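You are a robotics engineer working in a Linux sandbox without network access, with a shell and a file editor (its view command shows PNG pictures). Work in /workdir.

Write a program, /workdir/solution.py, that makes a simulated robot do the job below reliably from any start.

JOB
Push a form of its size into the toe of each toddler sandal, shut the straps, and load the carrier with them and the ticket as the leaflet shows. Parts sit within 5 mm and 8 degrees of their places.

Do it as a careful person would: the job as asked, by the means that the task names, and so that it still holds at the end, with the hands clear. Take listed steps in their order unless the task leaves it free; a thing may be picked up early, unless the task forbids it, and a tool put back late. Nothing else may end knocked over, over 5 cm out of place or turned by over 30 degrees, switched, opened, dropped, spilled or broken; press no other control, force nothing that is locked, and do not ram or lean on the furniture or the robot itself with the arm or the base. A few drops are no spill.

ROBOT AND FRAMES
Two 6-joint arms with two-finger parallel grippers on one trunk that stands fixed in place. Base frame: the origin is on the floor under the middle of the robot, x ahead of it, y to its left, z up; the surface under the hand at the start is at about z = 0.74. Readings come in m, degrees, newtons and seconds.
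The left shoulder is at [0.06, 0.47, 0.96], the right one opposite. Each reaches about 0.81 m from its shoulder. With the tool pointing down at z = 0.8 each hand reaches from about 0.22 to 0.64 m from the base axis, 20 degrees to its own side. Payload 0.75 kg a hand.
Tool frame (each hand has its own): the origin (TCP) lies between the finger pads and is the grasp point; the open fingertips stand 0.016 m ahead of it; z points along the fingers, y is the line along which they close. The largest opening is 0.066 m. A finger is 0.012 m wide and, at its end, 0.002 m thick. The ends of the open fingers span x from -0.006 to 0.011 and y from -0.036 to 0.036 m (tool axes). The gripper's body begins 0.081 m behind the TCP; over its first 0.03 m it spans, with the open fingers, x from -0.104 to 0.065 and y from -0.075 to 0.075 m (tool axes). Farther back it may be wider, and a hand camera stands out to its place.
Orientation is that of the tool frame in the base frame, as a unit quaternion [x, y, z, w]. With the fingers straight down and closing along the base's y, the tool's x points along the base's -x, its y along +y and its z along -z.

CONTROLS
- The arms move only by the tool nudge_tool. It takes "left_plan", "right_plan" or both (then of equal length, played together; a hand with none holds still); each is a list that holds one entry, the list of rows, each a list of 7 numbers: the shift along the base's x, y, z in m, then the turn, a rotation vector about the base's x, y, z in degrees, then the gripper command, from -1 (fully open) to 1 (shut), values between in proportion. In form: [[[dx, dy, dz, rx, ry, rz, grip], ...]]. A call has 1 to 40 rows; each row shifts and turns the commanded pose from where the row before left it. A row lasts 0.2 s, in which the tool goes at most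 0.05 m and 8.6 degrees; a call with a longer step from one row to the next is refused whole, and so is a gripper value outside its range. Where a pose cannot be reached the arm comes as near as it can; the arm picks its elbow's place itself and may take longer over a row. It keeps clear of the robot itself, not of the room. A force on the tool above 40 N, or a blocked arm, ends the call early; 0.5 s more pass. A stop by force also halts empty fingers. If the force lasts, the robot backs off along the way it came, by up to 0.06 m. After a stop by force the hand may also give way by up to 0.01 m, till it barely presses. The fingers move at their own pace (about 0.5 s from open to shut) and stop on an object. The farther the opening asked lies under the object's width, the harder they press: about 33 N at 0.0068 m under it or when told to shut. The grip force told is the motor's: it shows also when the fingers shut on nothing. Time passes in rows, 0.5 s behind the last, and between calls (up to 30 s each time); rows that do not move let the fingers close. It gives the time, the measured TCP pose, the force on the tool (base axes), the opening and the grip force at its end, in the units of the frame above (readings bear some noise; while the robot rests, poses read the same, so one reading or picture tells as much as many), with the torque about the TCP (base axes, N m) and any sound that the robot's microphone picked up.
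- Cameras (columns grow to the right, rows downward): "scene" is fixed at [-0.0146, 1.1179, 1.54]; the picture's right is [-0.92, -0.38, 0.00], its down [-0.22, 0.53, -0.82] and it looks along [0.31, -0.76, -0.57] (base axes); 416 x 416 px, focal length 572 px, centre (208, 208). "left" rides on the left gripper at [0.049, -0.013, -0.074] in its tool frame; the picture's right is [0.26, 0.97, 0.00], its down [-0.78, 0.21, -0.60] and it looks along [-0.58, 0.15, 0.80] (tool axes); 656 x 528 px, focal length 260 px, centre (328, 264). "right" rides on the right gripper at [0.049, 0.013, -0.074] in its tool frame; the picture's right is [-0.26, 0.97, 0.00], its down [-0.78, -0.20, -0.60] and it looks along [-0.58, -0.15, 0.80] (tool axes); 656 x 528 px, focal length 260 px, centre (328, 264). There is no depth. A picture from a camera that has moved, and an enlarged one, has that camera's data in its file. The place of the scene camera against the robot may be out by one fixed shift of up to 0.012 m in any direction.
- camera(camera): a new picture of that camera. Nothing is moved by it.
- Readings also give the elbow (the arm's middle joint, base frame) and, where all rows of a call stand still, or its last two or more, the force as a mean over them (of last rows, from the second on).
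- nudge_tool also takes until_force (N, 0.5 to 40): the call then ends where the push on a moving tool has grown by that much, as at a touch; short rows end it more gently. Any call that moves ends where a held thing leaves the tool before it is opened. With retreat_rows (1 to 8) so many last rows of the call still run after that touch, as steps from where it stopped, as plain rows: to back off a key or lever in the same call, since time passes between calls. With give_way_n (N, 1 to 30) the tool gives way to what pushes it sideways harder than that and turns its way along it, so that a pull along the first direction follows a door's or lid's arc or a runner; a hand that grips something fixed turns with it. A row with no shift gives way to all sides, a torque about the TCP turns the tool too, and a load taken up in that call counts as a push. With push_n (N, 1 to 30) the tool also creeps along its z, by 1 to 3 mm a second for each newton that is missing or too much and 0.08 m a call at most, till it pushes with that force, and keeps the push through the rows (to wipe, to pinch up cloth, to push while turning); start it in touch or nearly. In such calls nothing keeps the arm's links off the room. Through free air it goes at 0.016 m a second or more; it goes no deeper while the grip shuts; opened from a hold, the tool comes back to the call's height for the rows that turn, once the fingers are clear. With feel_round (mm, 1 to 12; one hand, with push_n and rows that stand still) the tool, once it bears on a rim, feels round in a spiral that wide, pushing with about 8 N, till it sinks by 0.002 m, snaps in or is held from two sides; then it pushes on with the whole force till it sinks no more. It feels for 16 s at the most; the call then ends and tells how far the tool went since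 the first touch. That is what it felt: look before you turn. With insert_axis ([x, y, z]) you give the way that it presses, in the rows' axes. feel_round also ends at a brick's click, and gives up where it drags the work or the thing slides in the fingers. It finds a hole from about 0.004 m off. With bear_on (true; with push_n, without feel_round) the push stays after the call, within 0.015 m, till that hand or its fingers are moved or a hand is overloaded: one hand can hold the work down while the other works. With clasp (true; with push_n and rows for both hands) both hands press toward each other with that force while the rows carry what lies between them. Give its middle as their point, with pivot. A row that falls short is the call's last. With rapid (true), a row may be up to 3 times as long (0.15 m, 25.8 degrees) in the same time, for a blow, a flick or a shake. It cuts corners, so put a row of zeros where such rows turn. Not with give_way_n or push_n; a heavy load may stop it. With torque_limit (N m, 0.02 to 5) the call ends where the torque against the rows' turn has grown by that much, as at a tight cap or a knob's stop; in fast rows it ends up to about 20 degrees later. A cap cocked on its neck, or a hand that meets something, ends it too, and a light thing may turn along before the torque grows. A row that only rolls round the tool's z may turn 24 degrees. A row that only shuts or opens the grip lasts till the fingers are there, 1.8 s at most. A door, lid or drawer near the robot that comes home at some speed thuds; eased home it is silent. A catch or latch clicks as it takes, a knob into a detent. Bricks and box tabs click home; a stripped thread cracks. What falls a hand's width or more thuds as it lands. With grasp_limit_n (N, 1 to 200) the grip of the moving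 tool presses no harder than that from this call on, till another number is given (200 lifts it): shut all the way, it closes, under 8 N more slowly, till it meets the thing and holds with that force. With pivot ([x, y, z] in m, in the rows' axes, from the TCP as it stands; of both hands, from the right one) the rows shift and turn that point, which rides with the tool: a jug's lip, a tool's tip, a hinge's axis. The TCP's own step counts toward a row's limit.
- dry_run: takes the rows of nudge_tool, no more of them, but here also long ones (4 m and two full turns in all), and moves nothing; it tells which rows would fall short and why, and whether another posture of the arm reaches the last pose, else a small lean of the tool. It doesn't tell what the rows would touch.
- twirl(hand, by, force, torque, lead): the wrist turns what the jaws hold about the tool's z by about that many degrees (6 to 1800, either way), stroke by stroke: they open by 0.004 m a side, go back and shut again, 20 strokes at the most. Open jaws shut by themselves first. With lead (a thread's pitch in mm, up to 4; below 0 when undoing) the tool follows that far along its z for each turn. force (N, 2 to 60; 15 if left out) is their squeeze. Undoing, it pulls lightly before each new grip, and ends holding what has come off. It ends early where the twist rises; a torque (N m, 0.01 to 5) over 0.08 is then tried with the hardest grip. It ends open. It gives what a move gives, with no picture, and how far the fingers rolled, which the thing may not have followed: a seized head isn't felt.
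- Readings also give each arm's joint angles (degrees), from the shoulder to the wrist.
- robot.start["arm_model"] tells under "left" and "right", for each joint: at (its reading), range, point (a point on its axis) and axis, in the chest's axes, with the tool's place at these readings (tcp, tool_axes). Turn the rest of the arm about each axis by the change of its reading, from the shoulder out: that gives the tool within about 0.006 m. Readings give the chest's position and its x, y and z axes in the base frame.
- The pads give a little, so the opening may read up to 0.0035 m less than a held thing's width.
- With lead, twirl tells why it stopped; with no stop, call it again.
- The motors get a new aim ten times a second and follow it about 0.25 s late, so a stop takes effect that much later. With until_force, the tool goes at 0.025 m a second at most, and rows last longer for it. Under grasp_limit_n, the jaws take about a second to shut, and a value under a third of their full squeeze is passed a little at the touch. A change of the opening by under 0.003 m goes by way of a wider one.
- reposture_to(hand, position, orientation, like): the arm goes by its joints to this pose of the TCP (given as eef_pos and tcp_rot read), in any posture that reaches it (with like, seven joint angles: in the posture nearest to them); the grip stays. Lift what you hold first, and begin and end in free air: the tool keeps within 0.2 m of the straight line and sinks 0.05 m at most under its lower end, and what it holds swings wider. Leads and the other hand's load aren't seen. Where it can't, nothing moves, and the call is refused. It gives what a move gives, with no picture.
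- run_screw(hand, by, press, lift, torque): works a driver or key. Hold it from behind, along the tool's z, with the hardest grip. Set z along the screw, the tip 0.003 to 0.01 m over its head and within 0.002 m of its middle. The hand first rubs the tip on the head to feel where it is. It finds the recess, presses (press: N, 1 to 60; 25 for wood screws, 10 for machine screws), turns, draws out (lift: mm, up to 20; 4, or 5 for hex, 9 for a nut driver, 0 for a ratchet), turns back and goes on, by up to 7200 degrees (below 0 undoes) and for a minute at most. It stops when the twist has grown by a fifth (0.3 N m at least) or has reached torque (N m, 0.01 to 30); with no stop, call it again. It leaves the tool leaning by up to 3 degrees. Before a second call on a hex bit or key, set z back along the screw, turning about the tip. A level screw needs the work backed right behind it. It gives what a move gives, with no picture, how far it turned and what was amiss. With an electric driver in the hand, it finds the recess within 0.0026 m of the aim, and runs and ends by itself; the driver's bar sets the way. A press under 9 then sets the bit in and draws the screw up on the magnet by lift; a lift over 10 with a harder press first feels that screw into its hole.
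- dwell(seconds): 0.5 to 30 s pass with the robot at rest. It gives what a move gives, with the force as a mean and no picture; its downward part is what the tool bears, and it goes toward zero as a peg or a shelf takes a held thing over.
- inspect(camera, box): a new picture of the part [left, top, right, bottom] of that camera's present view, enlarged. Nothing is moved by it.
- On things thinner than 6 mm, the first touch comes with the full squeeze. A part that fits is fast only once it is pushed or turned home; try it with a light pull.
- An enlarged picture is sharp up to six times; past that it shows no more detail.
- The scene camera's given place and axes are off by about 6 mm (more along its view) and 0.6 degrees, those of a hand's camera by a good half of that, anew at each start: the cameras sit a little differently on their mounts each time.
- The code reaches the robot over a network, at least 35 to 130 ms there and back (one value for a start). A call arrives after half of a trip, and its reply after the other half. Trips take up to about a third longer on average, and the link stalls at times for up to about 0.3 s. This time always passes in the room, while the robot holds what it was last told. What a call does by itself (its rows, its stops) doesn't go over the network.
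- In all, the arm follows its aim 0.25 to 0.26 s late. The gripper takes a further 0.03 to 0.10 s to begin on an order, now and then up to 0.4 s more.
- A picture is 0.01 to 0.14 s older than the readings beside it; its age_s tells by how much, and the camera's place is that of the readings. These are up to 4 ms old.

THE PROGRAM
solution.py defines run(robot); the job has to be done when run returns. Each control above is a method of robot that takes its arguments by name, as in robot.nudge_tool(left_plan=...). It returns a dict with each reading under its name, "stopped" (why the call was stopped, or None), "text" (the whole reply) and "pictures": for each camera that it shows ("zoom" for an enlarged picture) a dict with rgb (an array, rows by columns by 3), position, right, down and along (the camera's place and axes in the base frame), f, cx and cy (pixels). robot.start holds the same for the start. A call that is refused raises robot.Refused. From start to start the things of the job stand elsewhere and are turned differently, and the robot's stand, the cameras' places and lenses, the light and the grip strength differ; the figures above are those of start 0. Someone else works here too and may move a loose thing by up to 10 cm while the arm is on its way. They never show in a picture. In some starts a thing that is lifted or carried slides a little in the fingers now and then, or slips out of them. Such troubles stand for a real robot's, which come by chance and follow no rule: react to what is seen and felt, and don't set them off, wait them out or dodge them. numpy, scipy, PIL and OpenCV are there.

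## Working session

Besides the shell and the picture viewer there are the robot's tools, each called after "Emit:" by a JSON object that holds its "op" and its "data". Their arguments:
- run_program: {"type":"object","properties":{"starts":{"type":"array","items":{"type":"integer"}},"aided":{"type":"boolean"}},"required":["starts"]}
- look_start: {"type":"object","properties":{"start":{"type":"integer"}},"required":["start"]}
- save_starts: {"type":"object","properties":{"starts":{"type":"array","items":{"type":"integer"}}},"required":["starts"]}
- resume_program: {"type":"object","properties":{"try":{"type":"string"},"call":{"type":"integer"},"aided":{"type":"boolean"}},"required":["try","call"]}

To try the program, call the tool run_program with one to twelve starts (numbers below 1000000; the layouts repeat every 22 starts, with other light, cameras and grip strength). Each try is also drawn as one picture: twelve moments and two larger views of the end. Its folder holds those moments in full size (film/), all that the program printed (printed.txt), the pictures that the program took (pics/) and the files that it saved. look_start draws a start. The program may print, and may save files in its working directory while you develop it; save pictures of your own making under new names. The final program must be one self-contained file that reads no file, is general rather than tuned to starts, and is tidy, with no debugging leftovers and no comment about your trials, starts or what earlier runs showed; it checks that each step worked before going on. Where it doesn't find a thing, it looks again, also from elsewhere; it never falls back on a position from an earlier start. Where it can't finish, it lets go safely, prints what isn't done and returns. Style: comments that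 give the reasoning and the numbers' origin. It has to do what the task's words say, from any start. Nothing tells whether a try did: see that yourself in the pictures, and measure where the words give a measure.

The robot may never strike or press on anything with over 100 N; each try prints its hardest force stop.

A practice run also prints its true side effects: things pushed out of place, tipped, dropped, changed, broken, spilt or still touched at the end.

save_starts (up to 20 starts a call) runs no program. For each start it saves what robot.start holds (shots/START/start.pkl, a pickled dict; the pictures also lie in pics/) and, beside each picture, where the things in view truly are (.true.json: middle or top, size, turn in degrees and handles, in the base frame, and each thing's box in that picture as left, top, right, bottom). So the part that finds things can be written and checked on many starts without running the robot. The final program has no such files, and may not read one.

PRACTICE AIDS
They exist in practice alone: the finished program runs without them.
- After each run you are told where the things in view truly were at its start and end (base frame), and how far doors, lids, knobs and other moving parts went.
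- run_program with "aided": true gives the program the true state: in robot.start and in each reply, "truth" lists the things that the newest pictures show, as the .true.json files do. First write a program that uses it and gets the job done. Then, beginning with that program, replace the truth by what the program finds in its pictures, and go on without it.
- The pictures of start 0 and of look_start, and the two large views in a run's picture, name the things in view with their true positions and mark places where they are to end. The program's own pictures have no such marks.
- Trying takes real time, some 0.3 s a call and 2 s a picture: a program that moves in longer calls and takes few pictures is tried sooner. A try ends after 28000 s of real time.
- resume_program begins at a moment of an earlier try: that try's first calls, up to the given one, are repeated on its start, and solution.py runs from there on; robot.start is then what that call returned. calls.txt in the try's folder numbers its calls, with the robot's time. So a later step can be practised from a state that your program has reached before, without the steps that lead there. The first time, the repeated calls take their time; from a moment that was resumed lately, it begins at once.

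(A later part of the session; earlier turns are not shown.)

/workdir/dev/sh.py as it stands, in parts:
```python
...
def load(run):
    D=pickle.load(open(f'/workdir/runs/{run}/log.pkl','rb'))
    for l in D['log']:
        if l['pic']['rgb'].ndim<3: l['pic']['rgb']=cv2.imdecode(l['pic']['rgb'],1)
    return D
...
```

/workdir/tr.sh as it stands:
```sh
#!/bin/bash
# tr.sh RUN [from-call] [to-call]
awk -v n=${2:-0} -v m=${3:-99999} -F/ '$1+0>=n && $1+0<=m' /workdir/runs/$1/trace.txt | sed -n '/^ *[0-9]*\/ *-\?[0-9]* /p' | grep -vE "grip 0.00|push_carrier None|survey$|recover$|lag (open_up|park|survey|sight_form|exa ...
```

```bash
cd /workdir && cat src/p9*.py
```

```text
# ---------------------------------------------------------------- the job

SEEN = 0.75         # a score of refine() for a thing that is about where it is expected
IN_POCKET = np.r_[0.01, 0.01, 2 * MM, 0.04, 0.02, 0.1]          # how a sandal may lie, perhaps on the pocket's rim
IN_SLOT = np.r_[1 * MM, 1 * MM, 1 * MM, 0.02, 0.06, 0.03]
MOST_TRIES = 6


def from_behind(pose, turn, slope):
    """The direction of a look from behind a thing, turned and sloping down by these angles (degrees)."""
    return pose[:3, :3] @ rot(2, turn * DEG) @ rot(1, slope * DEG)[:, 0]


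class Job(Cell):
    """The steps of the leaflet. Each raises Failed if it finds that it has not worked."""

    def __init__(self, robot):
        super().__init__(robot)
        self.source = None      # where the held thing was taken from
        self.pushed = np.zeros(3)       # how far the carrier has been pushed, in its own frame

    # -- taking and putting down

    def sight(self, thing, views, freedom=ON_TABLE):
        """Refine a thing's pose from close views; it may have been moved by a centimetre or two."""
        turned = [thing.at(thing.pose @ frame(R=rot(2, turn * DEG))) for turn in range(-15, 16, 5)]
        score, seen = max((refine(views, guess, freedom, hiding=self.in_front(thing))
                           for guess in (thing, search(views, turned, 0.02)[0][1])), key=lambda entry: entry[0])
        if score < SEEN:
            raise Failed(f"the {thing.name} is not where it was")
        thing.pose = seen.pose

    def check_grip(self, arm):
        low, high = self.held.held_opening
        if not low < arm.opening < high:
            raise Failed(f"the {self.held.name} is not between the fingers")

    def pick(self, arm, thing, hold):
        self.open_up(arm)
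        self.travel(arm, approach(thing.pose @ hold)[-1])
        self.sight(thing, [self.look(arm)])
        way = approach(thing.pose @ hold)
        arm.set_opening(thing.approach_opening, grasp_limit_n=thing.grip_force)
        try:
            arm.move(way[2], way[1], step=0.012, tolerance=0.0018)
            arm.move(way[0], step=0.005, tolerance=0.0013)
            arm.set_opening(0)
            self.held, self.hold, self.source = thing, inv(thing.pose) @ arm.pose, thing.pose
            self.check_grip(arm)
            arm.move(way[1], raised(way[0], 0.03), step=0.007)
            self.check_grip(arm)
        except Failed:
            self.let_go(arm, thing.approach_opening, way[1:])
            raise

    def let_go(self, arm, opening, way):
        self.held = None
        arm.set_opening(opening, grasp_limit_n=200)
        arm.move(*way, step=0.008)

    def put_down(self, arm, pose, look=True):
        thing = self.held
        self.travel(arm, raised(pose @ self.hold, 0.03))
        if look:
            self.sight_held(arm)
        way = approach(pose @ self.hold)
        arm.move(way[1], step=0.008, tolerance=0.001)
        arm.move(raised(way[0], -0.0015), step=0.004, free=False)
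        thing.pose = pose
        self.let_go(arm, thing.approach_opening, way[1:])

    def fetch(self, thing, goals):
        """Take up the thing by a hold that suits its use, by way of a stop if need be. Returns the arm."""
        for _ in range(3):
            cost, arm, hold, stop = self.transfer(thing, goals)
            if cost == np.inf:
                break
            self.pick(arm, thing, hold)
            if stop is None:
                return arm
            self.put_down(arm, stop)
        raise Failed(f"no hand can bring the {thing.name} to its place")

    def sight_held(self, arm, hiding=()):
        """See how the held thing lies between the fingers. Returns the view."""
        self.check_grip(arm)
        view = self.look(arm)
        self.held.pose = view.tool @ inv(self.hold)
        pose, share, _ = fit_outline([view], self.held, (9, 6, 4, 2), self.held.play, view.tool, hiding)
        if share < 0.25:
            raise Failed(f"the {self.held.name} has turned in the fingers")
        self.held.pose, self.hold = pose, inv(pose) @ view.tool
        return view

    # -- the carrier

    def nearest_arm(self, pose):
        return min(self.arms, key=lambda arm: np.linalg.norm(arm.shoulder - pose[:3, 3]) - 0.12 * (arm is self.active))

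    def check_carrier(self, arm):
        self.track_carrier(self.look_round(arm, self.carrier.pose[:3, 3], [(0.3, 0, -1)]))

    def push_carrier(self, shift):
        if shift is None:
            return
        _, arm, way = self.carrier_stroke(shift)
        if arm is None:
            raise Failed("no hand can push the carrier")
        self.open_up(arm)
        self.travel(arm, way[0])
        arm.move(*way[1:-1], step=0.012, tolerance=0.0015)
        along, push = unit(way[-1][:3, 3] - way[-2][:3, 3]), self.carrier.pose[:3, :3] @ shift
        edge = beads(apply(self.carrier.pose, ring(*PLATE_HALF, PLATE_TOP)), 0, MM)
        touch = first_touch(hand(FULL_OPENING), way[-1], along, np.vstack([edge, self.obstacles()]))
        end = shifted(touch, push)
        try:
            arm.move(touch, end, step=0.005, free=False)
            lag = (end[:3, 3] - arm.pose[:3, 3]) @ unit(push)       # the soft arm trails by about 1 mm for each newton
            arm.move(shifted(end, np.clip(lag, 0, 0.012) * unit(push)), step=0.005, free=False)
        finally:
            self.move_carrier(shifted(self.carrier.pose, push))
            self.pushed += shift
            arm.move(shifted(arm.pose, -0.012 * along), step=0.008)
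        self.check_carrier(arm)

    def restore_carrier(self):
        """Push the carrier back to about where it stood, as far as a hand can."""
        options = [-self.pushed * share * (slant, 1, 0) for share in (1, 0.8, 0.6) for slant in (1, 0)]
        self.push_carrier(next((shift for shift in options if self.carrier_stroke(shift)[0] < 4), None))
        self.pushed[:] = 0

    # -- sandals

    def examine(self, sandal):
        """Look at a sandal on the carrier from two sides; it is part of the load while it sits in its pocket."""
        views = self.look_round(self.nearest_arm(sandal.pose), apply(sandal.pose, sandal.middle),
                                [from_behind(sandal.pose, turn, 58) for turn in (-50, 50)])
        self.track_carrier(views)
        if sandal in self.load:
            self.load.remove(sandal)
        self.sight(sandal, views, IN_POCKET)
        angle = sandal.strap_angle(views)
        sandal.latched &= angle < 20 * DEG
        sandal.strap = 0 if sandal.latched else STRAP_OPEN if abs(angle - STRAP_OPEN) < 10 * DEG else angle
        if self.is_seated(sandal):
            sandal.pose = flat(*sandal.pose[:2, 3], yaw_of(sandal.pose), self.carrier.place_of(sandal)[2, 3])
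            self.load.append(sandal)

    def is_seated(self, sandal):
        """A pocket has 3 mm of play and is 5 mm deep, so a sandal that is level and low and near enough is in it."""
        off = inv(self.carrier.place_of(sandal)) @ sandal.pose
        ends = box((-70, 70), (-25, 25), [0]) * sandal.scale * MM
        errors = apply(off, ends) - ends
        return np.abs(errors[:, :2]).max() < 4.5 * MM and errors[:, 2].max() < 3 * MM

    def seat(self, sandal):
        if sandal.pose is None:
            raise Failed(f"the {sandal.name} is not to be seen")
        if self.seating_cost(sandal) > 3:
            self.push_carrier(self.best_shift(lambda: self.seating_cost(sandal) + min(self.stuffing_cost(sandal), 15), 6))
        arm = self.fetch(sandal, self.accesses(sandal, self.carrier.place_of(sandal)))
        self.put_down(arm, self.carrier.place_of(sandal))
        self.examine(sandal)

    # -- forms

    def insert_form(self, sandal):
        self.push_carrier(self.best_shift(lambda: self.stuffing_cost(sandal), 6.5))
        forms = [form for form in self.forms if form.size == sandal.size and form not in self.load and form.pose is not None]
        if not forms:
            raise Failed(f"no form {sandal.size} is to be seen")
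        goals = self.insertions(forms[0], sandal)
        form = min(forms, key=lambda form: self.transfer(form, goals)[0])
        arm = self.fetch(form, goals)
        self.sight_held(arm)
        for again in True, False:
            _, way = self.insertion(arm, form, sandal, self.hold, 30)
            if way is None:
                raise Failed(f"the {form.name} lies badly in the fingers")
            if again:
                self.travel(arm, raised(way[-1], 0.02))
                self.sight(sandal, [self.sight_held(arm)], np.r_[1.5 * MM, 1.5 * MM, 1e-5, 1e-5, 1e-5, 0.01])
        arm.move(way[-1], step=0.008, tolerance=0.0008)
        try:
            arm.move(*way[-2:5:-1], step=0.004, tolerance=0.0012)
            arm.move(*way[5::-1], step=0.004, free=False)
            self.check_grip(arm)
        except Failed:
            arm.move(*way[len(way) // 2:], step=0.006)
            raise
        self.let_go(arm, arm.opening + 0.007, way[1::2] + way[-1:])
        released = inv(sandal.pose) @ way[0] @ inv(self.hold)
        form.pose, sandal.form = sandal.pose @ frame((released[0, 3], 0, FOOTBED * sandal.scale * MM)), form
        self.load.append(form)

    def sight_form(self, sandal):
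        """Find where the form lies in the sandal, and whether it is home."""
        views = self.look_round(self.nearest_arm(sandal.pose), apply(sandal.pose, sandal.middle),
                                [from_behind(sandal.pose, turn, 72) for turn in (-50, 50)], 0.1)
        self.sight(sandal, views, np.r_[0.01, 0.01, 1e-5, 1e-5, 1e-5, 0.05])
        hiding = sandal.placed[1:]
        guesses = [sandal.form.at(sandal.pose @ frame(mm(x, 0, FOOTBED) * sandal.scale, rot(2, turn * DEG)))
                   for x in range(-20, 41, 10) for turn in range(-20, 21, 10)]
        score, form = max((refine(views, guess, hiding=hiding) for _, guess in search(views, guesses, 0.006, hiding)[:5]),
                          key=lambda entry: entry[0])
        if score < 0.45:
            self.load.remove(sandal.form)
            sandal.form = None
            raise Failed(f"the {form.name} is not to be seen in the {sandal.name}")
        sandal.form.pose = form.pose
        sandal.stuffed = (inv(sandal.form_home) @ form.pose)[0, 3] > -1.5 * MM

    def push_form(self, sandal):
        form, opening, ahead = sandal.form, CRADLE_OPENING * sandal.scale, sandal.pose[:3, 0]
        self.sight_form(sandal)
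        for beyond in 0.004, 0.006:     # the sandal first gives way in its pocket
            if sandal.stuffed:
                return
            _, arm, way = self.form_stroke(sandal, form)
            if arm is None:
                raise Failed(f"no hand can push the {form.name}")
            end = shifted(first_touch(hand(opening), way[-1], ahead, form.at(sandal.form_home).beads), beyond * ahead)
            self.open_up(arm)
            arm.set_opening(ENTRY_OPENING)
            self.travel(arm, way[0])
            arm.move(way[1], step=0.006, tolerance=0.0013)
            arm.move(*way[2:7], step=0.003, free=False)
            arm.set_opening(opening)        # opened against the form, the fingers would flick it
            arm.move(*way[7:-1], end, step=0.004, free=False)
            arm.move(shifted(end, -0.012 * ahead), raised(shifted(end, -0.016 * ahead), 0.035), step=0.008)
            self.sight_form(sandal)

    # -- straps

    def shut_strap(self, sandal):
        _, arm, way = self.strap_stroke(sandal)
        if arm is None:
            raise Failed(f"no hand can reach the strap of the {sandal.name}")
        self.open_up(arm)
        arm.set_opening(0)
        self.travel(arm, way[0])
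        arm.move(way[1], step=0.008, tolerance=0.0015)
        shut = sandal.at(sandal.pose)
        shut.strap = 0
        touch = first_touch(hand(0), way[-1], (0, 0, -1), shut.beads[len(sandal.body_beads):])
        clicks = arm.clicks
        try:
            arm.move(*way[2:], touch, step=0.006, free=False)
            for press in 0.002, 0.004, 0.006, 0.008:
                if arm.clicks == clicks:
                    arm.move(raised(touch, -press), step=0.002, free=False)
        finally:
            arm.move(raised(touch, 0.03), step=0.008)
        sandal.strap, sandal.latched = 0, arm.clicks > clicks
        self.examine(sandal)

    # -- the ticket

    def sight_ticket(self, slot):
        """Look from two sides at the ticket as it stands in a slot."""
        self.ticket.pose = slot
        return self.look_round(self.nearest_arm(slot), apply(slot, self.ticket.middle),
                               [from_behind(np.eye(4), turn, 50) for turn in (-35, 35)], 0.08)

    def corner_first(self, arm, slot):
        """The way into a slot, which is only 2 mm longer than the ticket is wide.

        The ticket goes in tilted, one corner first; that corner is brought against the slot's end, and the
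        card is stood up on it. The numbers are the corner's sideways offset and height (mm), and the tilt.
        """
        stations = [(-3, 22, 10), (-3, 11, 10), (1.2, 11, 10), (1.5, 11, 0), (0.7, 6, 0), (0, 1, 0)]
        ways = [slot @ np.array([frame(mm(0, side * (27 + out), z), rot(0, -side * tilt * DEG)) @ frame(mm(0, -side * 27, 0))
                                 for out, z, tilt in stations]) @ self.hold for side in (1, -1)]
        return max(ways, key=lambda way: arm.margin(way).min())

    def slot_in(self, arm, block):
        """Put the held ticket into the slot of the holder or the stand, and let go."""
        for _ in range(4):
            way = self.corner_first(arm, block.pose)
            if gap(arm.goal, way[0])[0] > 0.02:
                self.travel(arm, raised(way[0], 0.008))
            arm.move(raised(way[0], 0.002), step=0.005, tolerance=0.0015)
            view = self.sight_held(arm)
            pose, share, length = fit_outline([view], block, (8, 4, 2), np.r_[2 * MM, 4 * MM, 1e-5, 1e-5, 1e-5, 0.01],
                                              hiding=self.ticket.placed)
            if share * length > 0.015:
                block.pose = pose
            way = self.corner_first(arm, block.pose)
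            arm.move(way[0], step=0.004, tolerance=0.001)
            arm.move(*way[1:-1], step=0.002, free=False)
            self.sight_held(arm, block.placed)
            x, _, z = (inv(block.pose) @ self.ticket.pose)[:3, 3]
            if abs(x) < 0.005 and z < SLOT_DEPTH - 0.005:
                arm.move(raised(way[-1], 0.006 - z), step=0.002, free=False)
                self.ticket.pose = block.pose
                return self.let_go(arm, FULL_OPENING, approach(way[-1])[2:])
            arm.move(raised(way[-1], SLOT_DEPTH + 0.008), step=0.004)
        raise Failed("the ticket does not go into the slot")

    def load_ticket(self):
        ticket = self.ticket
        if ticket.pose is None:
            raise Failed("the ticket is not to be seen")
        views = self.sight_ticket(ticket.pose)
        self.sight(self.stand, views)
        ticket.pose = raised(self.stand.pose, Ticket.rest)
        self.sight(ticket, views, IN_SLOT)
        self.push_carrier(self.best_shift(lambda: self.ticket_plan()[0], 4))
        cost, arm, hold, slot = self.ticket_plan()
        if cost == np.inf:
            raise Failed("no hand can bring the ticket to its holder")
        self.pick(arm, ticket, hold)
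        self.sight_held(arm)
        holder = Holder().at(self.carrier.pose @ slot)
        self.slot_in(arm, holder)
        self.sight(ticket, self.sight_ticket(holder.pose), IN_SLOT * 3)
        distance, angle = gap(ticket.pose, holder.pose)
        if distance > 4 * MM or angle > 7 * DEG:
            raise Failed("the ticket does not stand in its holder")
        self.load.append(ticket)

    # -- the whole

    def recover(self):
        """After a step has failed: put back what the hand holds, and look where everything is now."""
        arm = self.active
        if self.held:
            try:
                self.check_grip(arm)
                if self.held is self.ticket:
                    self.slot_in(arm, Holder().at(self.source))
                else:
                    self.put_down(arm, self.source, look=False)
            except Failed:
                self.held = None
        self.survey()

    def due(self):
        """The next step for each sandal and for the ticket, in the leaflet's order: (what for, step, *things)."""
        for sandal in self.sandals:
            if sandal not in self.load:
                yield f"seat the {sandal.name}", self.seat, sandal
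            elif not sandal.form:
                yield f"put a form into the {sandal.name}", self.insert_form, sandal
            elif not sandal.stuffed:
                yield f"push the form home in the {sandal.name}", self.push_form, sandal
            elif not sandal.latched:
                yield f"shut the strap of the {sandal.name}", self.shut_strap, sandal
        if self.ticket not in self.load:
            yield "put the ticket into its holder", self.load_ticket
        if abs(self.pushed[1]) > 0.02:
            yield "push the carrier back", self.restore_carrier

    def work(self, tries=collections.Counter()):
        while entry := next((entry for entry in self.due() if tries[entry[0]] < MOST_TRIES), None):
            aim, step, *things = entry
            tries[aim] += 1
            try:
                step(*things)
            except Failed as failure:
                print(f"Trying to {aim}: {failure}.")
                self.recover()
```

```bash
cd /workdir && ./tr.sh 034_start1 | tail -75; cat runs/034_start1/printed.txt
```

```text
 417/ 73 fit sight_held<insert_form form 21 d (1.1 -0.3 1.1 y1.8 p-1.4 r-1.1) share 0.50 len 0.23
 419/ 73 grip 0.0431
 420/ 74 fit sight_held<insert_form form 21 d (-1.4 0.9 -2.7 y1.2 p4.0 r1.2) share 0.49 len 0.23
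 420/ 74 sight insert_form sandal 21 R d (-0.3 0.1 0 y0.3) score 1.39 1.39
 426/ 74 lag insert_form<run [-0.1 -0.4 -3.7] [-0.3 0.2 0.1] op 0.0431
 427/ 74 lag move<insert_form [-0.9 -1. -3.8] [-0.3 0.6 -0.1] op 0.0431
 428/ 74 FAIL something is in the way of the right hand
 428/ 74 grip 0.0431
 428/ 74 put_down right (402.8 -163.7 740.0 y176.2)
 432/ 74 lag put_down<recover [-0.2 0. 0.2] [0. 0.3 0. ] op 0.0426
 450/ 80 ## put a form into the sandal 21 R
 450/ 80 insert_form sandal 21 R
 450/ 80 pick right form 21 (-4.7 0 19.9 y180.0 p30.0 r180.0)
 454/ 81 sight pick form 21 d (-1.5 -0.1 0 y0.5) score 1.05 1.07
 459/ 81 grip 0.0426
 460/ 81 grip 0.0426
 461/ 82 fit sight_held<insert_form form 21 d (0.8 0.3 2.1 y0.2 p-2.4 r0.5) share 0.40 len 0.22
 463/ 82 grip 0.0426
 464/ 83 fit sight_held<insert_form form 21 d (-1.1 1.4 -3.5 y0.6 p4.4 r1.0) share 0.65 len 0.23
 464/ 83 sight insert_form sandal 21 R d (-0.5 0.2 0 y0.1) score 1.36 1.36
 468/ 83 lag insert_form<run [-0.4 -0.1 -0.2] [-0.3 0. 0.2] op 0.0428
 468/ 83 grip 0.0428
 470/ 83 ## push the form home in the sandal 21 R
 470/ 83 push_form sandal 21 R
 476/ 85 sight sight_form sandal 21 R d (0.5 -0.1 0 y-0.4.0) score 1.24 1.24
 476/ 85 form (-6.6 1.2 11.2 y-4.0 p0.0 r0) score 1.42 1.42 1.40 1.39 1.40 true (-7.3 1.0 0) y-4 tilt 0
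 480/ 85 lag push_form<run [ 0.2 -0.1 -0.9] [ 0. -0. -0.4] op 0.0031
 482/ 85 lag push_form<run [-1. -0.2 -0.2] [ 0.1 -0.1 -0. ] op 0.0213
 489/ 87 sight sight_form sandal 21 R d (-0.1 -0.1 0 y0.1.0) score 1.19 1.19
 489/ 87 form (37.1 -1.4 11.2 y0 p0.0 r0) score 0.68 0.72 0.70 0.57 0.69 true (35.7 0 0) y3 tilt 0
 489/ 87 ## shut the strap of the sandal 21 R
 489/ 87 shut_strap sandal 21 R
 493/ 87 lag shut_strap<run [ 0.4 -0.3 1.9] [ 0.2 -0.2 0.1] op 0
 494/ 87 SOUND heard: click
 494/ 87 lag shut_strap<run [-0.7 -0.1 0. ] [-0.1 0.1 -0. ] op 0
 501/ 89 sight examine sandal 21 R d (0.3 0.2 1.8 y-0.6 p-0.4 r-0.1) score 1.35 1.35
 501/ 89 strap 0 [0]
 501/ 89 off (1.7 0.6 1.8 y0.4 p-0.4 r-0.1)
 501/ 89 ## put the ticket into its holder
 501/ 89 load_ticket
 505/ 91 sight load_ticket ticket stand d (1.2 -0.2 0 y-0.6 p0.0 r0) score 1.16 1.16
 505/ 91 sight load_ticket ticket d (0.1 0.1 -0.6 y-0.2 p-0.4 r-0.1) score 1.58 1.58
 505/ 91 push_carrier [ 0. -75. 0.]
 511/ 91 lag push_carrier<load_ticket [ 1.5 6.9 -0.5] [0.1 0.1 0.7] op 0.0658
 512/ 91 lag push_carrier<load_ticket [ 2.3 7.6 -0.4] [ 0.3 -0.2 0.8] op 0.0659
 515/ 91 lag check_carrier<push_carrier [-0.6 1.3 -5.4] [ 0.4 0.2 -0.2] op 0.0659
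 516/ 92 fit track_carrier<check_carrier carrier d (1.3 1.7 0 y0.5) share 0.75 len 0.50
 516/ 92 pick right ticket (0 0 62.0 y-170.0 p45.0 r-180.0)
 521/ 93 sight pick ticket d (-0.8 0.4 0 y-1.6) score 1.46 1.47
 523/ 93 lag pick<load_ticket [-2.9 -1. -4.9] [0. 0.7 0.2] op 0.0656
 526/ 93 grip 0.0525
 527/ 93 grip 0.0525
 528/ 94 fit sight_held<load_ticket ticket d (1.1 1.2 -0.2 y0.7 p0.7 r0.3) share 1.00 len 0.25
 528/ 94 slot_in right ticket holder
 530/ 94 grip 0.0525
 531/ 95 fit sight_held<slot_in ticket d (-0.1 0.1 0 y-0.1 p0.2 r-0.1) share 0.99 len 0.25
 531/ 95 fit slot_in<load_ticket ticket holder d (-0.7 0.5 0 y0) share 0.56 len 0.21
 534/ 95 lag slot_in<load_ticket [ 0.2 1.3 -0.3] [0.3 0.1 0.2] op 0.0525
 534/ 95 grip 0.0525
 535/ 96 fit sight_held<slot_in ticket d (1.4 0 0 y0 p-1.1 r0) share 1.00 len 0.14
 536/ 96 lag slot_in<load_ticket [-0.1 0.7 0.9] [ 0.2 -0.2 -0.1] op 0.0525
 543/ 98 sight load_ticket ticket d (4.7 0 2.8 y-0.5 p-5.1 r-0.7) score 0.99 0.99
 543/ 98 FAIL the ticket does not stand in its holder
 557/104 ## put the ticket into its holder
 557/104 load_ticket
 564/106 sight load_ticket ticket stand d (-12.7 20.4 0 y-3.5 p0.0 r0) score -0.22 0.40
 564/106 FAIL the ticket stand is not where it was
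 594/118 ## put the ticket into its holder
 594/118 load_ticket
 599/120 sight load_ticket ticket stand d (-12.5 18.0 0 y-3.6 p0.0 r0) score -0.19 0.41
 599/120 FAIL the ticket stand is not where it was
 613/126 fit track_carrier<survey carrier d (2.0 -0.1 0 y-0.1 p0.0 r0) share 0.75 len 3.02
 629/132 fit track_carrier<survey carrier d (19.6 -4.6 0 y0.2) share 0.06 len 5.22
 629/132 fit track_carrier<survey carrier d (-7.4 -22.4 0 y-8.7) share 0.02 len 4.19
 629/132 Traceback (most recent call last):
428 put a form into the sandal 21 R: something is in the way of the right hand.
543 put the ticket into its holder: the ticket does not stand in its holder.
564 put the ticket into its holder: the ticket stand is not where it was.
599 put the ticket into its holder: the ticket stand is not where it was.
FAILED Failed('the carrier is not where it was')
calls 629 pics 133 cpu 99
```

```bash
cd /workdir && ./tr.sh 034_start2 | grep -v "^.*grip 0" | cut -c1-130 | head -150; cat runs/034_start2/printed.txt
```

```text
 52/ 17 carrier (543.1 -51.9 740.0 y4.7)
 52/ 17 ticket stand (269.9 707.7 740.0 y89.9 p0.0 r0)
 52/ 17 ticket (269.9 707.7 747.5 y89.9 p0.0 r0)
 52/ 17 sandal 24 L (430.0 -456.4 740.0 y-115.0)
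 52/ 17 sandal 24 R (491.1 375.1 740.0 y108.3)
 52/ 17 sandal 21 L (573.7 -487.0 740.0 y-100.3 p0.0 r0)
 52/ 17 sandal 21 R (337.8 314.9 740.0 y-80.6.0)
 52/ 17 form 24 (320.5 -159.4 740.0 y7.0)
 52/ 17 form 24 (344.3 112.7 740.0 y79.8)
 52/ 17 form 21 (317.3 -48.5 740.0 y-122.6)
 52/ 17 form 21 (325.8 -269.4 740.0 y-119.9 p0.0 r0)
 52/ 17 ## seat the sandal 24 L
 52/ 17 seat sandal 24 L
 52/ 17 pick right sandal 24 L (-46.3 30.7 45.1 y-165.0 p20.0 r-180.0)
 54/ 18 sight pick sandal 24 L d (-1.3 0.8 0 y0.5.0) score 1.34 1.34
 59/ 18 put_down right (465.8 -75.4 752.0 y-30.0)
 62/ 19 fit sight_held<put_down sandal 24 L d (1.9 0.5 1.2 y0.3 p-1.8 r0.6) share 0.72 len 0.44
 68/ 19 lag put_down<fetch [ 0.1 -1.3 3.6] [-0.3 0.2 0. ] op 0.0036
 70/ 19 pick left sandal 24 L (-46.3 30.7 45.1 y-165.0 p20.0 r-180.0)
 75/ 20 sight pick sandal 24 L d (1.5 -1.2 0 y0.9 p0.0 r0) score 1.39 1.40
 80/ 20 put_down left (518.1 104.1 747.0 y4.7)
 82/ 21 fit sight_held<put_down sandal 24 L d (1.5 -0.8 2.0 y-0.6 p-1.2 r0.1) share 0.70 len 0.38
 87/ 21 lag put_down<seat [0.8 0.1 4.1] [-0.4 -0.3 0.3] op 0.0037
 95/ 23 sight examine sandal 24 L d (0 -0.3 2.6 y0.8 p0.3 r-0.1) score 1.46 1.46
 95/ 23 strap 98 [97.5]
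 95/ 23 off (0.4 -0.3 2.6 y0.7 p0.3 r-0.1)
 95/ 23 ## put a form into the sandal 24 L
 95/ 23 insert_form sandal 24 L
 95/ 23 pick left form 24 (-3.5 0 19.9 y180.0 p25.0 r180.0)
 97/ 24 sight pick form 24 d (0.7 1.5 0 y0.6.0) score 1.08 1.08
 106/ 25 fit sight_held<insert_form form 24 d (0.7 0.2 -1.0 y-2.7 p1.3 r0.1) share 0.69 len 0.26
 108/ 26 fit sight_held<insert_form form 24 d (0.4 -0.4 -1.8 y-0.1 p1.3 r-0.9) share 0.62 len 0.27
 108/ 26 sight insert_form sandal 24 L d (-0.2 0.3 0 y-0.1 p0.0 r0) score 1.46 1.46
 110/ 26 lag move<insert_form [-0.6 0.3 -3.5] [0.1 0. 0.1] op 0.0491
 114/ 26 lag move<insert_form [ 1.2 -1.4 4.9] [-0.4 -0.3 -0.2] op 0.0491
 115/ 26 lag move<insert_form [ 0.8 -1.2 3.8] [-0.4 -0.2 -0.2] op 0.0491
 116/ 26 FAIL something is in the way of the left hand
 116/ 26 put_down left (342.9 113.6 740.0 y80.4.0)
 119/ 26 lag put_down<recover [ 0.7 -0.8 0.9] [-0.1 -0. -0. ] op 0.0491
 138/ 32 ## put a form into the sandal 24 L
 138/ 32 insert_form sandal 24 L
 138/ 32 pick left form 24 (-3.5 0 19.9 y180.0 p25.0 r180.0)
 142/ 33 sight pick form 24 d (0.3 1.4 0 y0.3.0) score 1.10 1.12
 149/ 34 fit sight_held<insert_form form 24 d (0.8 0 -0.3 y-1.7 p1.1 r0.7) share 0.70 len 0.26
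 151/ 35 fit sight_held<insert_form form 24 d (-0.7 -0.4 -1.5 y-0.3 p2.1 r-0.6) share 0.58 len 0.26
 151/ 35 sight insert_form sandal 24 L d (-1.0 -0.2 0 y0) score 1.44 1.44
 156/ 35 lag insert_form<run [ 0.3 -1.3 -0. ] [-0.2 0. -0. ] op 0.0499
 158/ 35 ## push the form home in the sandal 24 L
 158/ 35 push_form sandal 24 L
 164/ 37 sight sight_form sandal 24 L d (0.6 0.2 0 y0.4.0) score 1.55 1.55
 164/ 37 form (-7.1 -3.5 12.5 y4.4) score 1.41 1.44 1.45 1.39 1.40 true (-7.3 -3.0 1.0) y4 tilt 0
 170/ 37 lag push_form<run [ 0.4 0.3 -0. ] [ 0.1 -0.2 0.1] op 0.0043
 172/ 37 lag push_form<run [-0.2 -0.5 -0.5] [ 0. 0.4 -0.2] op 0.0242
 179/ 39 sight sight_form sandal 24 L d (5.8 1.0 0 y-0.9.0) score 1.36 1.37
 179/ 39 form (41.6 -2.2 12.5 y-2.3) score 0.67 0.67 0.65 0.64 0.14 true (41.1 -1.2 1.0) y0 tilt 0
 179/ 39 ## shut the strap of the sandal 24 L
 179/ 39 shut_strap sandal 24 L
 183/ 39 SOUND heard: click
 183/ 39 lag shut_strap<run [ 0.1 0.9 -0.9] [-0.1 -0.1 0.1] op 0.0002
 191/ 41 fit track_carrier<examine carrier d (1.9 0.9 0 y-0.7) share 0.75 len 1.44
 191/ 41 sight examine sandal 24 L d (-4.1 -1.4 2.4 y0.4 p0 r-0.2) score 1.42 1.42
 191/ 41 strap 0 [0]
 191/ 41 off (1.4 -0.4 2.4 y0.5 p0 r-0.2)
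 191/ 41 ## seat the sandal 24 R
 191/ 41 seat sandal 24 R
 191/ 41 pick left sandal 24 R (-46.3 30.7 45.1 y-165.0 p20.0 r-180.0)
 194/ 42 sight pick sandal 24 R d (0.3 1.5 0 y0.8.0) score 1.17 1.17
 199/ 42 put_down left (530.0 -6.4 747.0 y4.0)
 202/ 43 fit sight_held<put_down sandal 24 R d (2.2 -0.1 1.4 y0.2 p-1.7 r0.0) share 0.66 len 0.40
 204/ 43 lag move<put_down [ 1.2 -1.6 7. ] [-0.1 -0.1 0.3] op 0.0033
 205/ 43 FAIL something is in the way of the left hand
 205/ 43 put_down left (489.4 374.7 740.0 y109.2.0)
 211/ 43 lag put_down<recover [0.4 0.1 3.4] [-0.1 -0.4 -0. ] op 0.0033
 229/ 49 ## seat the sandal 24 R
 229/ 49 seat sandal 24 R
 229/ 49 pick left sandal 24 R (-46.3 30.7 45.1 y-165.0 p20.0 r-180.0)
 233/ 50 sight pick sandal 24 R d (0.4 1.5 0 y0.6.0) score 1.29 1.30
 238/ 50 put_down left (530.7 -6.9 747.0 y4.1)
 241/ 51 fit sight_held<put_down sandal 24 R d (2.2 0 2.5 y0.6 p-1.2 r-0.6) share 0.78 len 0.39
 245/ 51 lag move<put_down [-0.7 1.6 -5.3] [ 0.5 0.3 -0. ] op 0.0036
 247/ 51 lag put_down<seat [-0.5 -1.3 3.7] [-0.1 -0.4 0.2] op 0.0036
 255/ 53 sight examine sandal 24 R d (-0.7 -2.2 2.9 y0.4 p0.2 r-1.2) score 1.46 1.46
 255/ 53 strap 94 [94.7]
 255/ 53 off (-0.4 -1.8 2.9 y0.3 p0.2 r-1.2)
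 255/ 53 is_seated sandal 24 R -> False
 255/ 53 ## seat the sandal 24 R
 255/ 53 seat sandal 24 R
 255/ 53 pick right sandal 24 R (-46.3 -30.7 45.1 y165.0 p20.0 r180.0)
 260/ 54 sight pick sandal 24 R d (-0.6 0.7 0 y-0.6.0) score 1.48 1.48
 265/ 54 put_down right (530.4 -7.3 747.0 y4.1 p0.0 r0)
 267/ 55 fit sight_held<put_down sandal 24 R d (-0.4 -0.1 -0.6 y1.0 p0.5 r-0.5) share 0.61 len 0.35
 269/ 55 lag put_down<seat [-0.3 0.2 4.7] [-0.1 -0.1 0.1] op 0.0036
 277/ 57 sight examine sandal 24 R d (0.2 0.7 1.0 y0.4 p-0.5 r-0.3) score 1.42 1.42
 277/ 57 strap 96 [95.2]
 277/ 57 off (0.9 0.6 1.0 y0.3 p-0.5 r-0.3)
 277/ 57 ## put a form into the sandal 24 R
 277/ 57 insert_form sandal 24 R
 277/ 57 pick right form 24 (-6.6 0 19.7 y180.0 p35.0 r180.0)
 280/ 58 sight pick form 24 d (-0.8 0.9 0 y0.1) score 0.77 0.75
 286/ 59 fit sight_held<insert_form form 24 d (2.1 1.2 -0.2 y-2.1 p-0.9 r2.8) share 0.37 len 0.27
 289/ 60 fit sight_held<insert_form form 24 d (0.4 1.3 -1.6 y0.5 p1.6 r1.3) share 0.48 len 0.26
 289/ 60 sight insert_form sandal 24 R d (-0.3 -0.3 0 y0.6.0) score 1.45 1.45
 292/ 60 lag insert_form<run [0.4 1. 0.5] [-0.1 -0. 0. ] op 0.0494
 294/ 60 ## push the form home in the sandal 24 R
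 294/ 60 push_form sandal 24 R
 300/ 62 sight sight_form sandal 24 R d (0.4 -0.1 0 y-0.4.0) score 1.46 1.46
 300/ 62 form (-8.4 -1.5 12.5 y0.2) score 1.21 1.21 1.26 1.22 1.25 true (-9.1 -0.8 1.0) y-1 tilt 0
 304/ 62 lag push_form<run [ 0.9 -2.3 -0.9] [-0.2 -0.1 -0.1] op 0.0038
 306/ 62 lag push_form<run [-0.4 0.1 0. ] [-0. 0. 0.3] op 0.0243
 313/ 64 sight sight_form sandal 24 R d (-0.5 -0.4 0 y0.8.0) score 1.44 1.44
 313/ 64 form (41.6 -1.8 12.5 y-0.4 p0.0 r0) score 0.59 0.64 0.67 0.07 0.65 true (40.2 -0.1 1.0) y2 tilt 0
 313/ 64 ## shut the strap of the sandal 24 R
 313/ 64 shut_strap sandal 24 R
 320/ 64 SOUND heard: click
 320/ 64 lag shut_strap<run [-2.3 0.5 -0.8] [0.2 0.1 0.2] op 0
 327/ 66 sight examine sandal 24 R d (-0.8 0.5 2.4 y-0.3 p0.0 r-0.6) score 1.41 1.41
 327/ 66 strap 0 [0]
 327/ 66 off (-0.4 0.2 2.4 y1.0 p0.0 r-0.6)
 327/ 66 ## seat the sandal 21 L
 327/ 66 seat sandal 21 L
 327/ 66 pick right sandal 21 L (-40.3 -27.8 40.3 y165.0 p10.0 r180.0)
 331/ 67 sight pick sandal 21 L d (-1.1 0.5 0 y-0.7) score 1.22 1.22
 336/ 67 put_down right (529.2 -110.8 747.0 y4.2)
 338/ 68 fit sight_held<put_down sandal 21 L d (0.4 -1.5 0.3 y-1.0 p-0.4 r-0.6) share 0.76 len 0.83
 340/ 68 lag put_down<seat [1.3 0.7 3.8] [ 0.1 -0.3 -0.2] op 0.0027
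 348/ 70 sight examine sandal 21 L d (2.1 -0.2 1.0 y0.6 p-0.7 r0.0) score 1.26 1.26
 348/ 70 strap 100 [95.4]
 348/ 70 off (1.8 0.3 1.0 y0.6 p-0.7 r0.0)
 348/ 70 ## put a form into the sandal 21 L
 348/ 70 insert_form sandal 21 L
 348/ 70 pick right form 21 (-5.3 0 18.4 y0 p-20.0 r180.0)
 350/ 71 sight pick form 21 d (-0.5 -0.2 0 y-0.2) score 1.11 1.10
 356/ 72 fit sight_held<insert_form form 21 d (-0.8 -0.1 -1.1 y0.1 p-2.6 r-1.0) share 0.77 len 0.25
 358/ 73 fit sight_held<insert_form form 21 d (0.1 0 -0.3 y-0.4 p2.7 r0.6) share 0.72 len 0.25
 358/ 73 sight insert_form sandal 21 L d (0.7 0.5 0 y-0.2) score 0.82 0.82
 362/ 73 lag insert_form<run [-0.3 -0.7 1.1] [0.1 0.1 0.2] op 0.0416
 363/ 73 FAIL the form 21 is not between the fingers
 365/ 73 SOUND heard: thud
 379/ 79 ## put a form into the sandal 21 L
 379/ 79 insert_form sandal 21 L
 379/ 79 pick right form 21 (-5.3 0 18.4 y0 p-20.0 r180.0)
 383/ 80 sight pick form 21 d (-0.5 0.1 0 y0.3) score 1.31 1.33
 391/ 80 FAIL the form 21 is not between the fingers
 423/ 92 ## put a form into the sandal 21 L
 423/ 92 insert_form sandal 21 L
 423/ 92 pick right form 21 (-5.3 0 18.4 y0 p-20.0 r180.0)
 425/ 93 sight pick form 21 d (-0.6 0.1 0 y0.1 p0.0 r0) score 1.23 1.26
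 432/ 94 fit sight_held<insert_form form 21 d (-1.0 0.5 -1.4 y-0.7 p-2.3 r-0.4) share 0.68 len 0.26
 433/ 94 FAIL the form 21 is not between the fingers
 435/ 94 SOUND heard: thud
116 put a form into the sandal 24 L: something is in the way of the left hand.
205 seat the sandal 24 R: something is in the way of the left hand.
363 put a form into the sandal 21 L: the form 21 is not between the fingers.
391 put a form into the sandal 21 L: the form 21 is not between the fingers.
433 put a form into the sandal 21 L: the form 21 is not between the fingers.
left ['put a form into the sandal 21 L', 'seat the sandal 21 R', 'put the ticket into its holder'] {'put a form into the sandal 24 L': 2, 'seat the sandal 24 R': 3, 'put a form into the sandal 21 L': 3}
calls 437 pics 95 cpu 61
```

```bash
cd /workdir && cat > dev/lg.py <<'E'
import sys,pickle,numpy as np
np.set_printoptions(precision=2,suppress=True,linewidth=200)
run,a,b=sys.argv[1],int(sys.argv[2]),int(sys.argv[3])
L=pickle.load(open(f'runs/{run}/log.pkl','rb'))['lags']
D=180/np.pi
for l in L:
    if a<=l['n']<=b:
        w=l['path'][-1]; prev=l['path'][-2] if len(l['path'])>1 else l['q0']
        print(l['n'],l['arm'][0],l['tag'][:18].ljust(18),'mv',((w-l['q0'])*D)[:3],'last',((w-prev)*D)[:3],'err',((l['q']-w)*D)[:3],'sl',l['slack'][:3],'st',(l['stick']*D)[:3],'d',(l['d'][:3]*1e3).round(1))
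E
python3 dev/lg.py 034_start2 105 116; python3 dev/lg.py 034_start2 199 206;python3 dev/lg.py 034_start2 238 248; python3 dev/lg.py 034_start1 418 428;  python3 dev/lg.py 034_start1 511 526
```

```text
105 l pick<fetch         mv [ 0.13 -3.16 -0.38] last [-0.   -0.65 -0.03] err [ 0.03 -0.06  0.2 ] sl [ 0.82 -1.   -0.02] st [0.11 0.45 0.41] d [-0.6  1.  -0. ]
107 l insert_form<run    mv [-20.1   -7.71  -4.32] last [0.   0.77 0.9 ] err [ 0.01  0.24 -0.15] sl [-0.78  1.    1.  ] st [0.1  0.44 0.4 ] d [ 0.3  0.3 -1.7]
109 l insert_form<run    mv [0.61 0.82 1.87] last [0.21 0.38 0.54] err [ 0.09  0.21 -0.05] sl [1. 1. 1.] st [0.1  0.44 0.4 ] d [-0.7 -0.2 -1.9]
110 l move<insert_form   mv [-0.09 -0.21  0.05] last [-0.09 -0.21  0.05] err [0.05 0.18 0.37] sl [-0.75 -0.75  0.75] st [0.1  0.45 0.4 ] d [-0.6  0.3 -3.5]
111 l move<insert_form   mv [-0.05 -0.18 -0.37] last [-0.05 -0.18 -0.37] err [0.06 0.16 0.19] sl [-0.75 -0.75 -0.75] st [0.1  0.46 0.41] d [-0.7  0.1 -2.5]
112 l move<insert_form   mv [-0.06 -0.16 -0.19] last [-0.06 -0.16 -0.19] err [0.03 0.05 0.05] sl [-0.75 -0.75 -0.75] st [0.1  0.46 0.41] d [-0.2  0.  -0.8]
113 l insert_form<run    mv [-0.42  2.91  1.86] last [0.   0.28 0.1 ] err [-0.03 -0.48  0.68] sl [-0.98  1.    1.  ] st [0.11 0.47 0.42] d [-0.3  0.8  1.5]
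114 l move<insert_form   mv [ 0.03  0.48 -0.68] last [ 0.03  0.48 -0.68] err [-0.04 -0.36 -0.25] sl [-0.2   0.75 -0.75] st [0.11 0.47 0.41] d [ 1.2 -1.4  4.9]
115 l move<insert_form   mv [0.04 0.36 0.25] last [0.04 0.36 0.25] err [-0.03 -0.29 -0.17] sl [0.75 0.75 0.75] st [0.1  0.47 0.42] d [ 0.8 -1.2  3.8]
116 l insert_form<run    mv [ 0.41 -2.67 -1.74] last [-0.   -0.24 -0.18] err [-0.2   0.05 -0.36] sl [ 0.84 -1.   -1.  ] st [0.11 0.47 0.41] d [1.7 0.  1.5]
199 l pick<fetch         mv [ 0.04 -3.09 -0.8 ] last [-0.   -0.61 -0.16] err [-0.05  0.29 -0.18] sl [-0.01 -1.   -1.  ] st [0.11 0.45 0.38] d [ 0.1  0.5 -1.5]
201 l put_down<seat      mv [ 28.39  22.58 -45.99] last [-0.02  1.68 -0.67] err [-0.01  0.13 -0.04] sl [-1.  1. -1.] st [0.11 0.45 0.39] d [ 0.   0.5 -1.2]
203 l put_down<seat      mv [-0.37  1.93 -0.95] last [-0.13  0.72 -0.39] err [ 0.02  0.42 -0.43] sl [-1.  1. -1.] st [0.11 0.44 0.39] d [ 0.4 -0.9 -2.1]
204 l move<put_down      mv [-0.02 -0.42  0.43] last [-0.02 -0.42  0.43] err [ 0.01  0.59 -2.53] sl [-0.75 -0.75  0.75] st [0.11 0.44 0.39] d [ 1.2 -1.6  7. ]
205 l move<put_down      mv [-0.01 -0.59  2.53] last [-0.01 -0.59  2.53] err [-0.    0.49 -1.39] sl [-0.75 -0.75  0.75] st [0.11 0.44 0.39] d [ 0.8 -1.2  2.1]
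238 l pick<fetch         mv [ 0.04 -3.36 -0.47] last [-0.   -0.61 -0.16] err [-0.01 -0.07  0.19] sl [ 0.06 -1.   -1.  ] st [0.1  0.44 0.39] d [-0.4 -1.4 -0.7]
240 l put_down<seat      mv [ 28.37  23.69 -47.66] last [0.   0.68 1.4 ] err [ 0.08 -0.02  0.41] sl [1. 1. 1.] st [0.1  0.43 0.38] d [-1.4  0.7 -2. ]
242 l put_down<seat      mv [-0.23  2.55 -2.01] last [-0.05  0.89 -0.62] err [-0.08 -0.5   0.74] sl [-1.  1. -1.] st [0.1  0.43 0.38] d [ 0.7 -0.3  1.4]
243 l move<put_down      mv [ 0.08  0.5  -0.74] last [ 0.08  0.5  -0.74] err [-0.12 -0.39  0.22] sl [ 0.75  0.75 -0.75] st [0.1  0.44 0.38] d [ 0.9 -0.1  2.8]
244 l move<put_down      mv [ 0.12  0.39 -0.22] last [ 0.12  0.39 -0.22] err [-0.1   0.37 -1.12] sl [ 0.75  0.75 -0.75] st [0.1  0.44 0.38] d [ 1.1 -0.5  1.9]
245 l move<put_down      mv [ 0.1  -0.37  1.12] last [ 0.1  -0.37  1.12] err [-0.01  0.44  0.14] sl [ 0.75 -0.75  0.75] st [0.1  0.44 0.37] d [-0.7  1.6 -5.3]
246 l move<put_down      mv [ 0.01 -0.44 -0.14] last [ 0.01 -0.44 -0.14] err [-0.01  0.32 -0.14] sl [ 0.75 -0.75 -0.75] st [0.1  0.44 0.38] d [ 0.1  0.  -2.6]
247 l put_down<seat      mv [0.01 0.7  0.7 ] last [0.   0.27 0.11] err [ 0.2  -0.38  0.13] sl [1. 1. 1.] st [0.1  0.44 0.38] d [-0.5 -1.3  3.7]
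419 r insert_form<run    mv [  2.79  -2.31 -14.84] last [0.   0.55 1.25] err [-0.04  0.57 -1.33] sl [1. 1. 1.] st [0.15 0.48 0.4 ] d [1.  1.6 1.2]
421 r insert_form<run    mv [ 1.33 -1.26  6.41] last [ 0.43 -0.15  1.57] err [-0.19  0.05 -0.15] sl [ 1. -1.  1.] st [0.15 0.48 0.4 ] d [ 0.5 -0.8  0.2]
422 r move<insert_form   mv [ 0.19 -0.05  0.15] last [ 0.19 -0.05  0.15] err [-0.16  0.05 -0.22] sl [ 0.75 -0.75  0.75] st [0.15 0.48 0.4 ] d [ 0.6 -0.8  0.5]
423 r move<insert_form   mv [ 0.16 -0.05  0.22] last [ 0.16 -0.05  0.22] err [-0.14  0.07 -0.33] sl [ 0.75 -0.75  0.75] st [0.15 0.48 0.4 ] d [ 0.5 -0.4  0.9]
424 r move<insert_form   mv [ 0.14 -0.07  0.33] last [ 0.14 -0.07  0.33] err [-0.13 -0.1  -0.05] sl [ 0.75 -0.75  0.75] st [0.15 0.48 0.4 ] d [ 0.5 -0.3  1.3]
425 r move<insert_form   mv [0.13 0.1  0.05] last [0.13 0.1  0.05] err [ 0.16 -0.09 -0.08] sl [0.75 0.75 0.75] st [0.15 0.49 0.4 ] d [0.2 0.1 1.3]
426 r insert_form<run    mv [-0.43  2.88  1.87] last [0.   0.25 0.12] err [ 0.01  0.45 -0.19] sl [-0.97  1.    1.  ] st [0.15 0.48 0.4 ] d [-0.1 -0.4 -3.7]
427 r move<insert_form   mv [-0.01 -0.45  0.19] last [-0.01 -0.45  0.19] err [-0.05  0.43 -0.19] sl [-0.75 -0.75  0.75] st [0.15 0.49 0.4 ] d [-0.9 -1.  -3.8]
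428 r insert_form<run    mv [ 0.32 -3.22 -1.6 ] last [-0.   -0.2  -0.21] err [ 0.05  0.4  -0.69] sl [ 0.71 -1.   -1.  ] st [0.15 0.49 0.4 ] d [ 0.7  0.3 -0.6]
511 l push_carrier<load_ mv [  8.48   5.41 -10.91] last [ 0.48  0.44 -0.89] err [-0.66 -0.27  0.62] sl [ 1.  1. -1.] st [0.16 0.42 0.38] d [ 1.5  6.9 -0.5]
512 l push_carrier<load_ mv [ 1.32  0.91 -1.92] last [ 0.33  0.33 -0.66] err [-0.65 -0.34  0.72] sl [ 1.  1. -1.] st [0.16 0.42 0.38] d [ 2.3  7.6 -0.4]
513 l push_carrier<load_ mv [-1.15 -1.04  2.11] last [-0.6  -0.43  0.89] err [-0.14 -0.2   0.35] sl [-1. -1.  1.] st [0.16 0.42 0.38] d [-0.2  0.6  0.5]
514 l open_up<check_carr mv [ 0.11 -8.49 -7.2 ] last [0. 0. 0.] err [-0.04 -0.33  0.53] sl [ 0.38 -1.   -1.  ] st [0.16 0.42 0.38] d [0.  0.7 0.5]
515 l check_carrier<push mv [ 30.14   7.11 -11.85] last [0.   0.08 1.99] err [-0.02 -0.08  1.13] sl [1. 1. 1.] st [0.16 0.42 0.38] d [-0.6  1.3 -5.4]
518 l park<travel        mv [-47.27 -81.62  71.81] last [0. 0. 0.] err [-0.17  0.25 -0.34] sl [-1. -1.  1.] st [0.16 0.42 0.38] d [0.7 0.4 0.8]
520 r pick<load_ticket   mv [ 12.24  71.49 -40.58] last [0.   0.88 0.38] err [ 0.21 -0.1   0.28] sl [1. 1. 1.] st [0.15 0.49 0.39] d [-0.7  0.9 -0.2]
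523 r pick<load_ticket   mv [  0.26  10.13 -11.69] last [0.   0.65 0.04] err [-0.13  0.    0.66] sl [1. 1. 1.] st [0.15 0.49 0.39] d [-2.9 -1.  -4.9]
524 r move<pick          mv [ 0.13 -0.   -0.66] last [ 0.13 -0.   -0.66] err [-0.05  0.07 -0.33] sl [ 0.75  0.75 -0.75] st [0.15 0.49 0.39] d [1.2 0.1 1.4]
525 r pick<load_ticket   mv [0.05 1.17 0.31] last [ 0.    0.42 -0.02] err [ 0.04  0.02 -0.01] sl [1.   1.   0.35] st [0.15 0.49 0.39] d [ 0.   0.3 -0.1]
```

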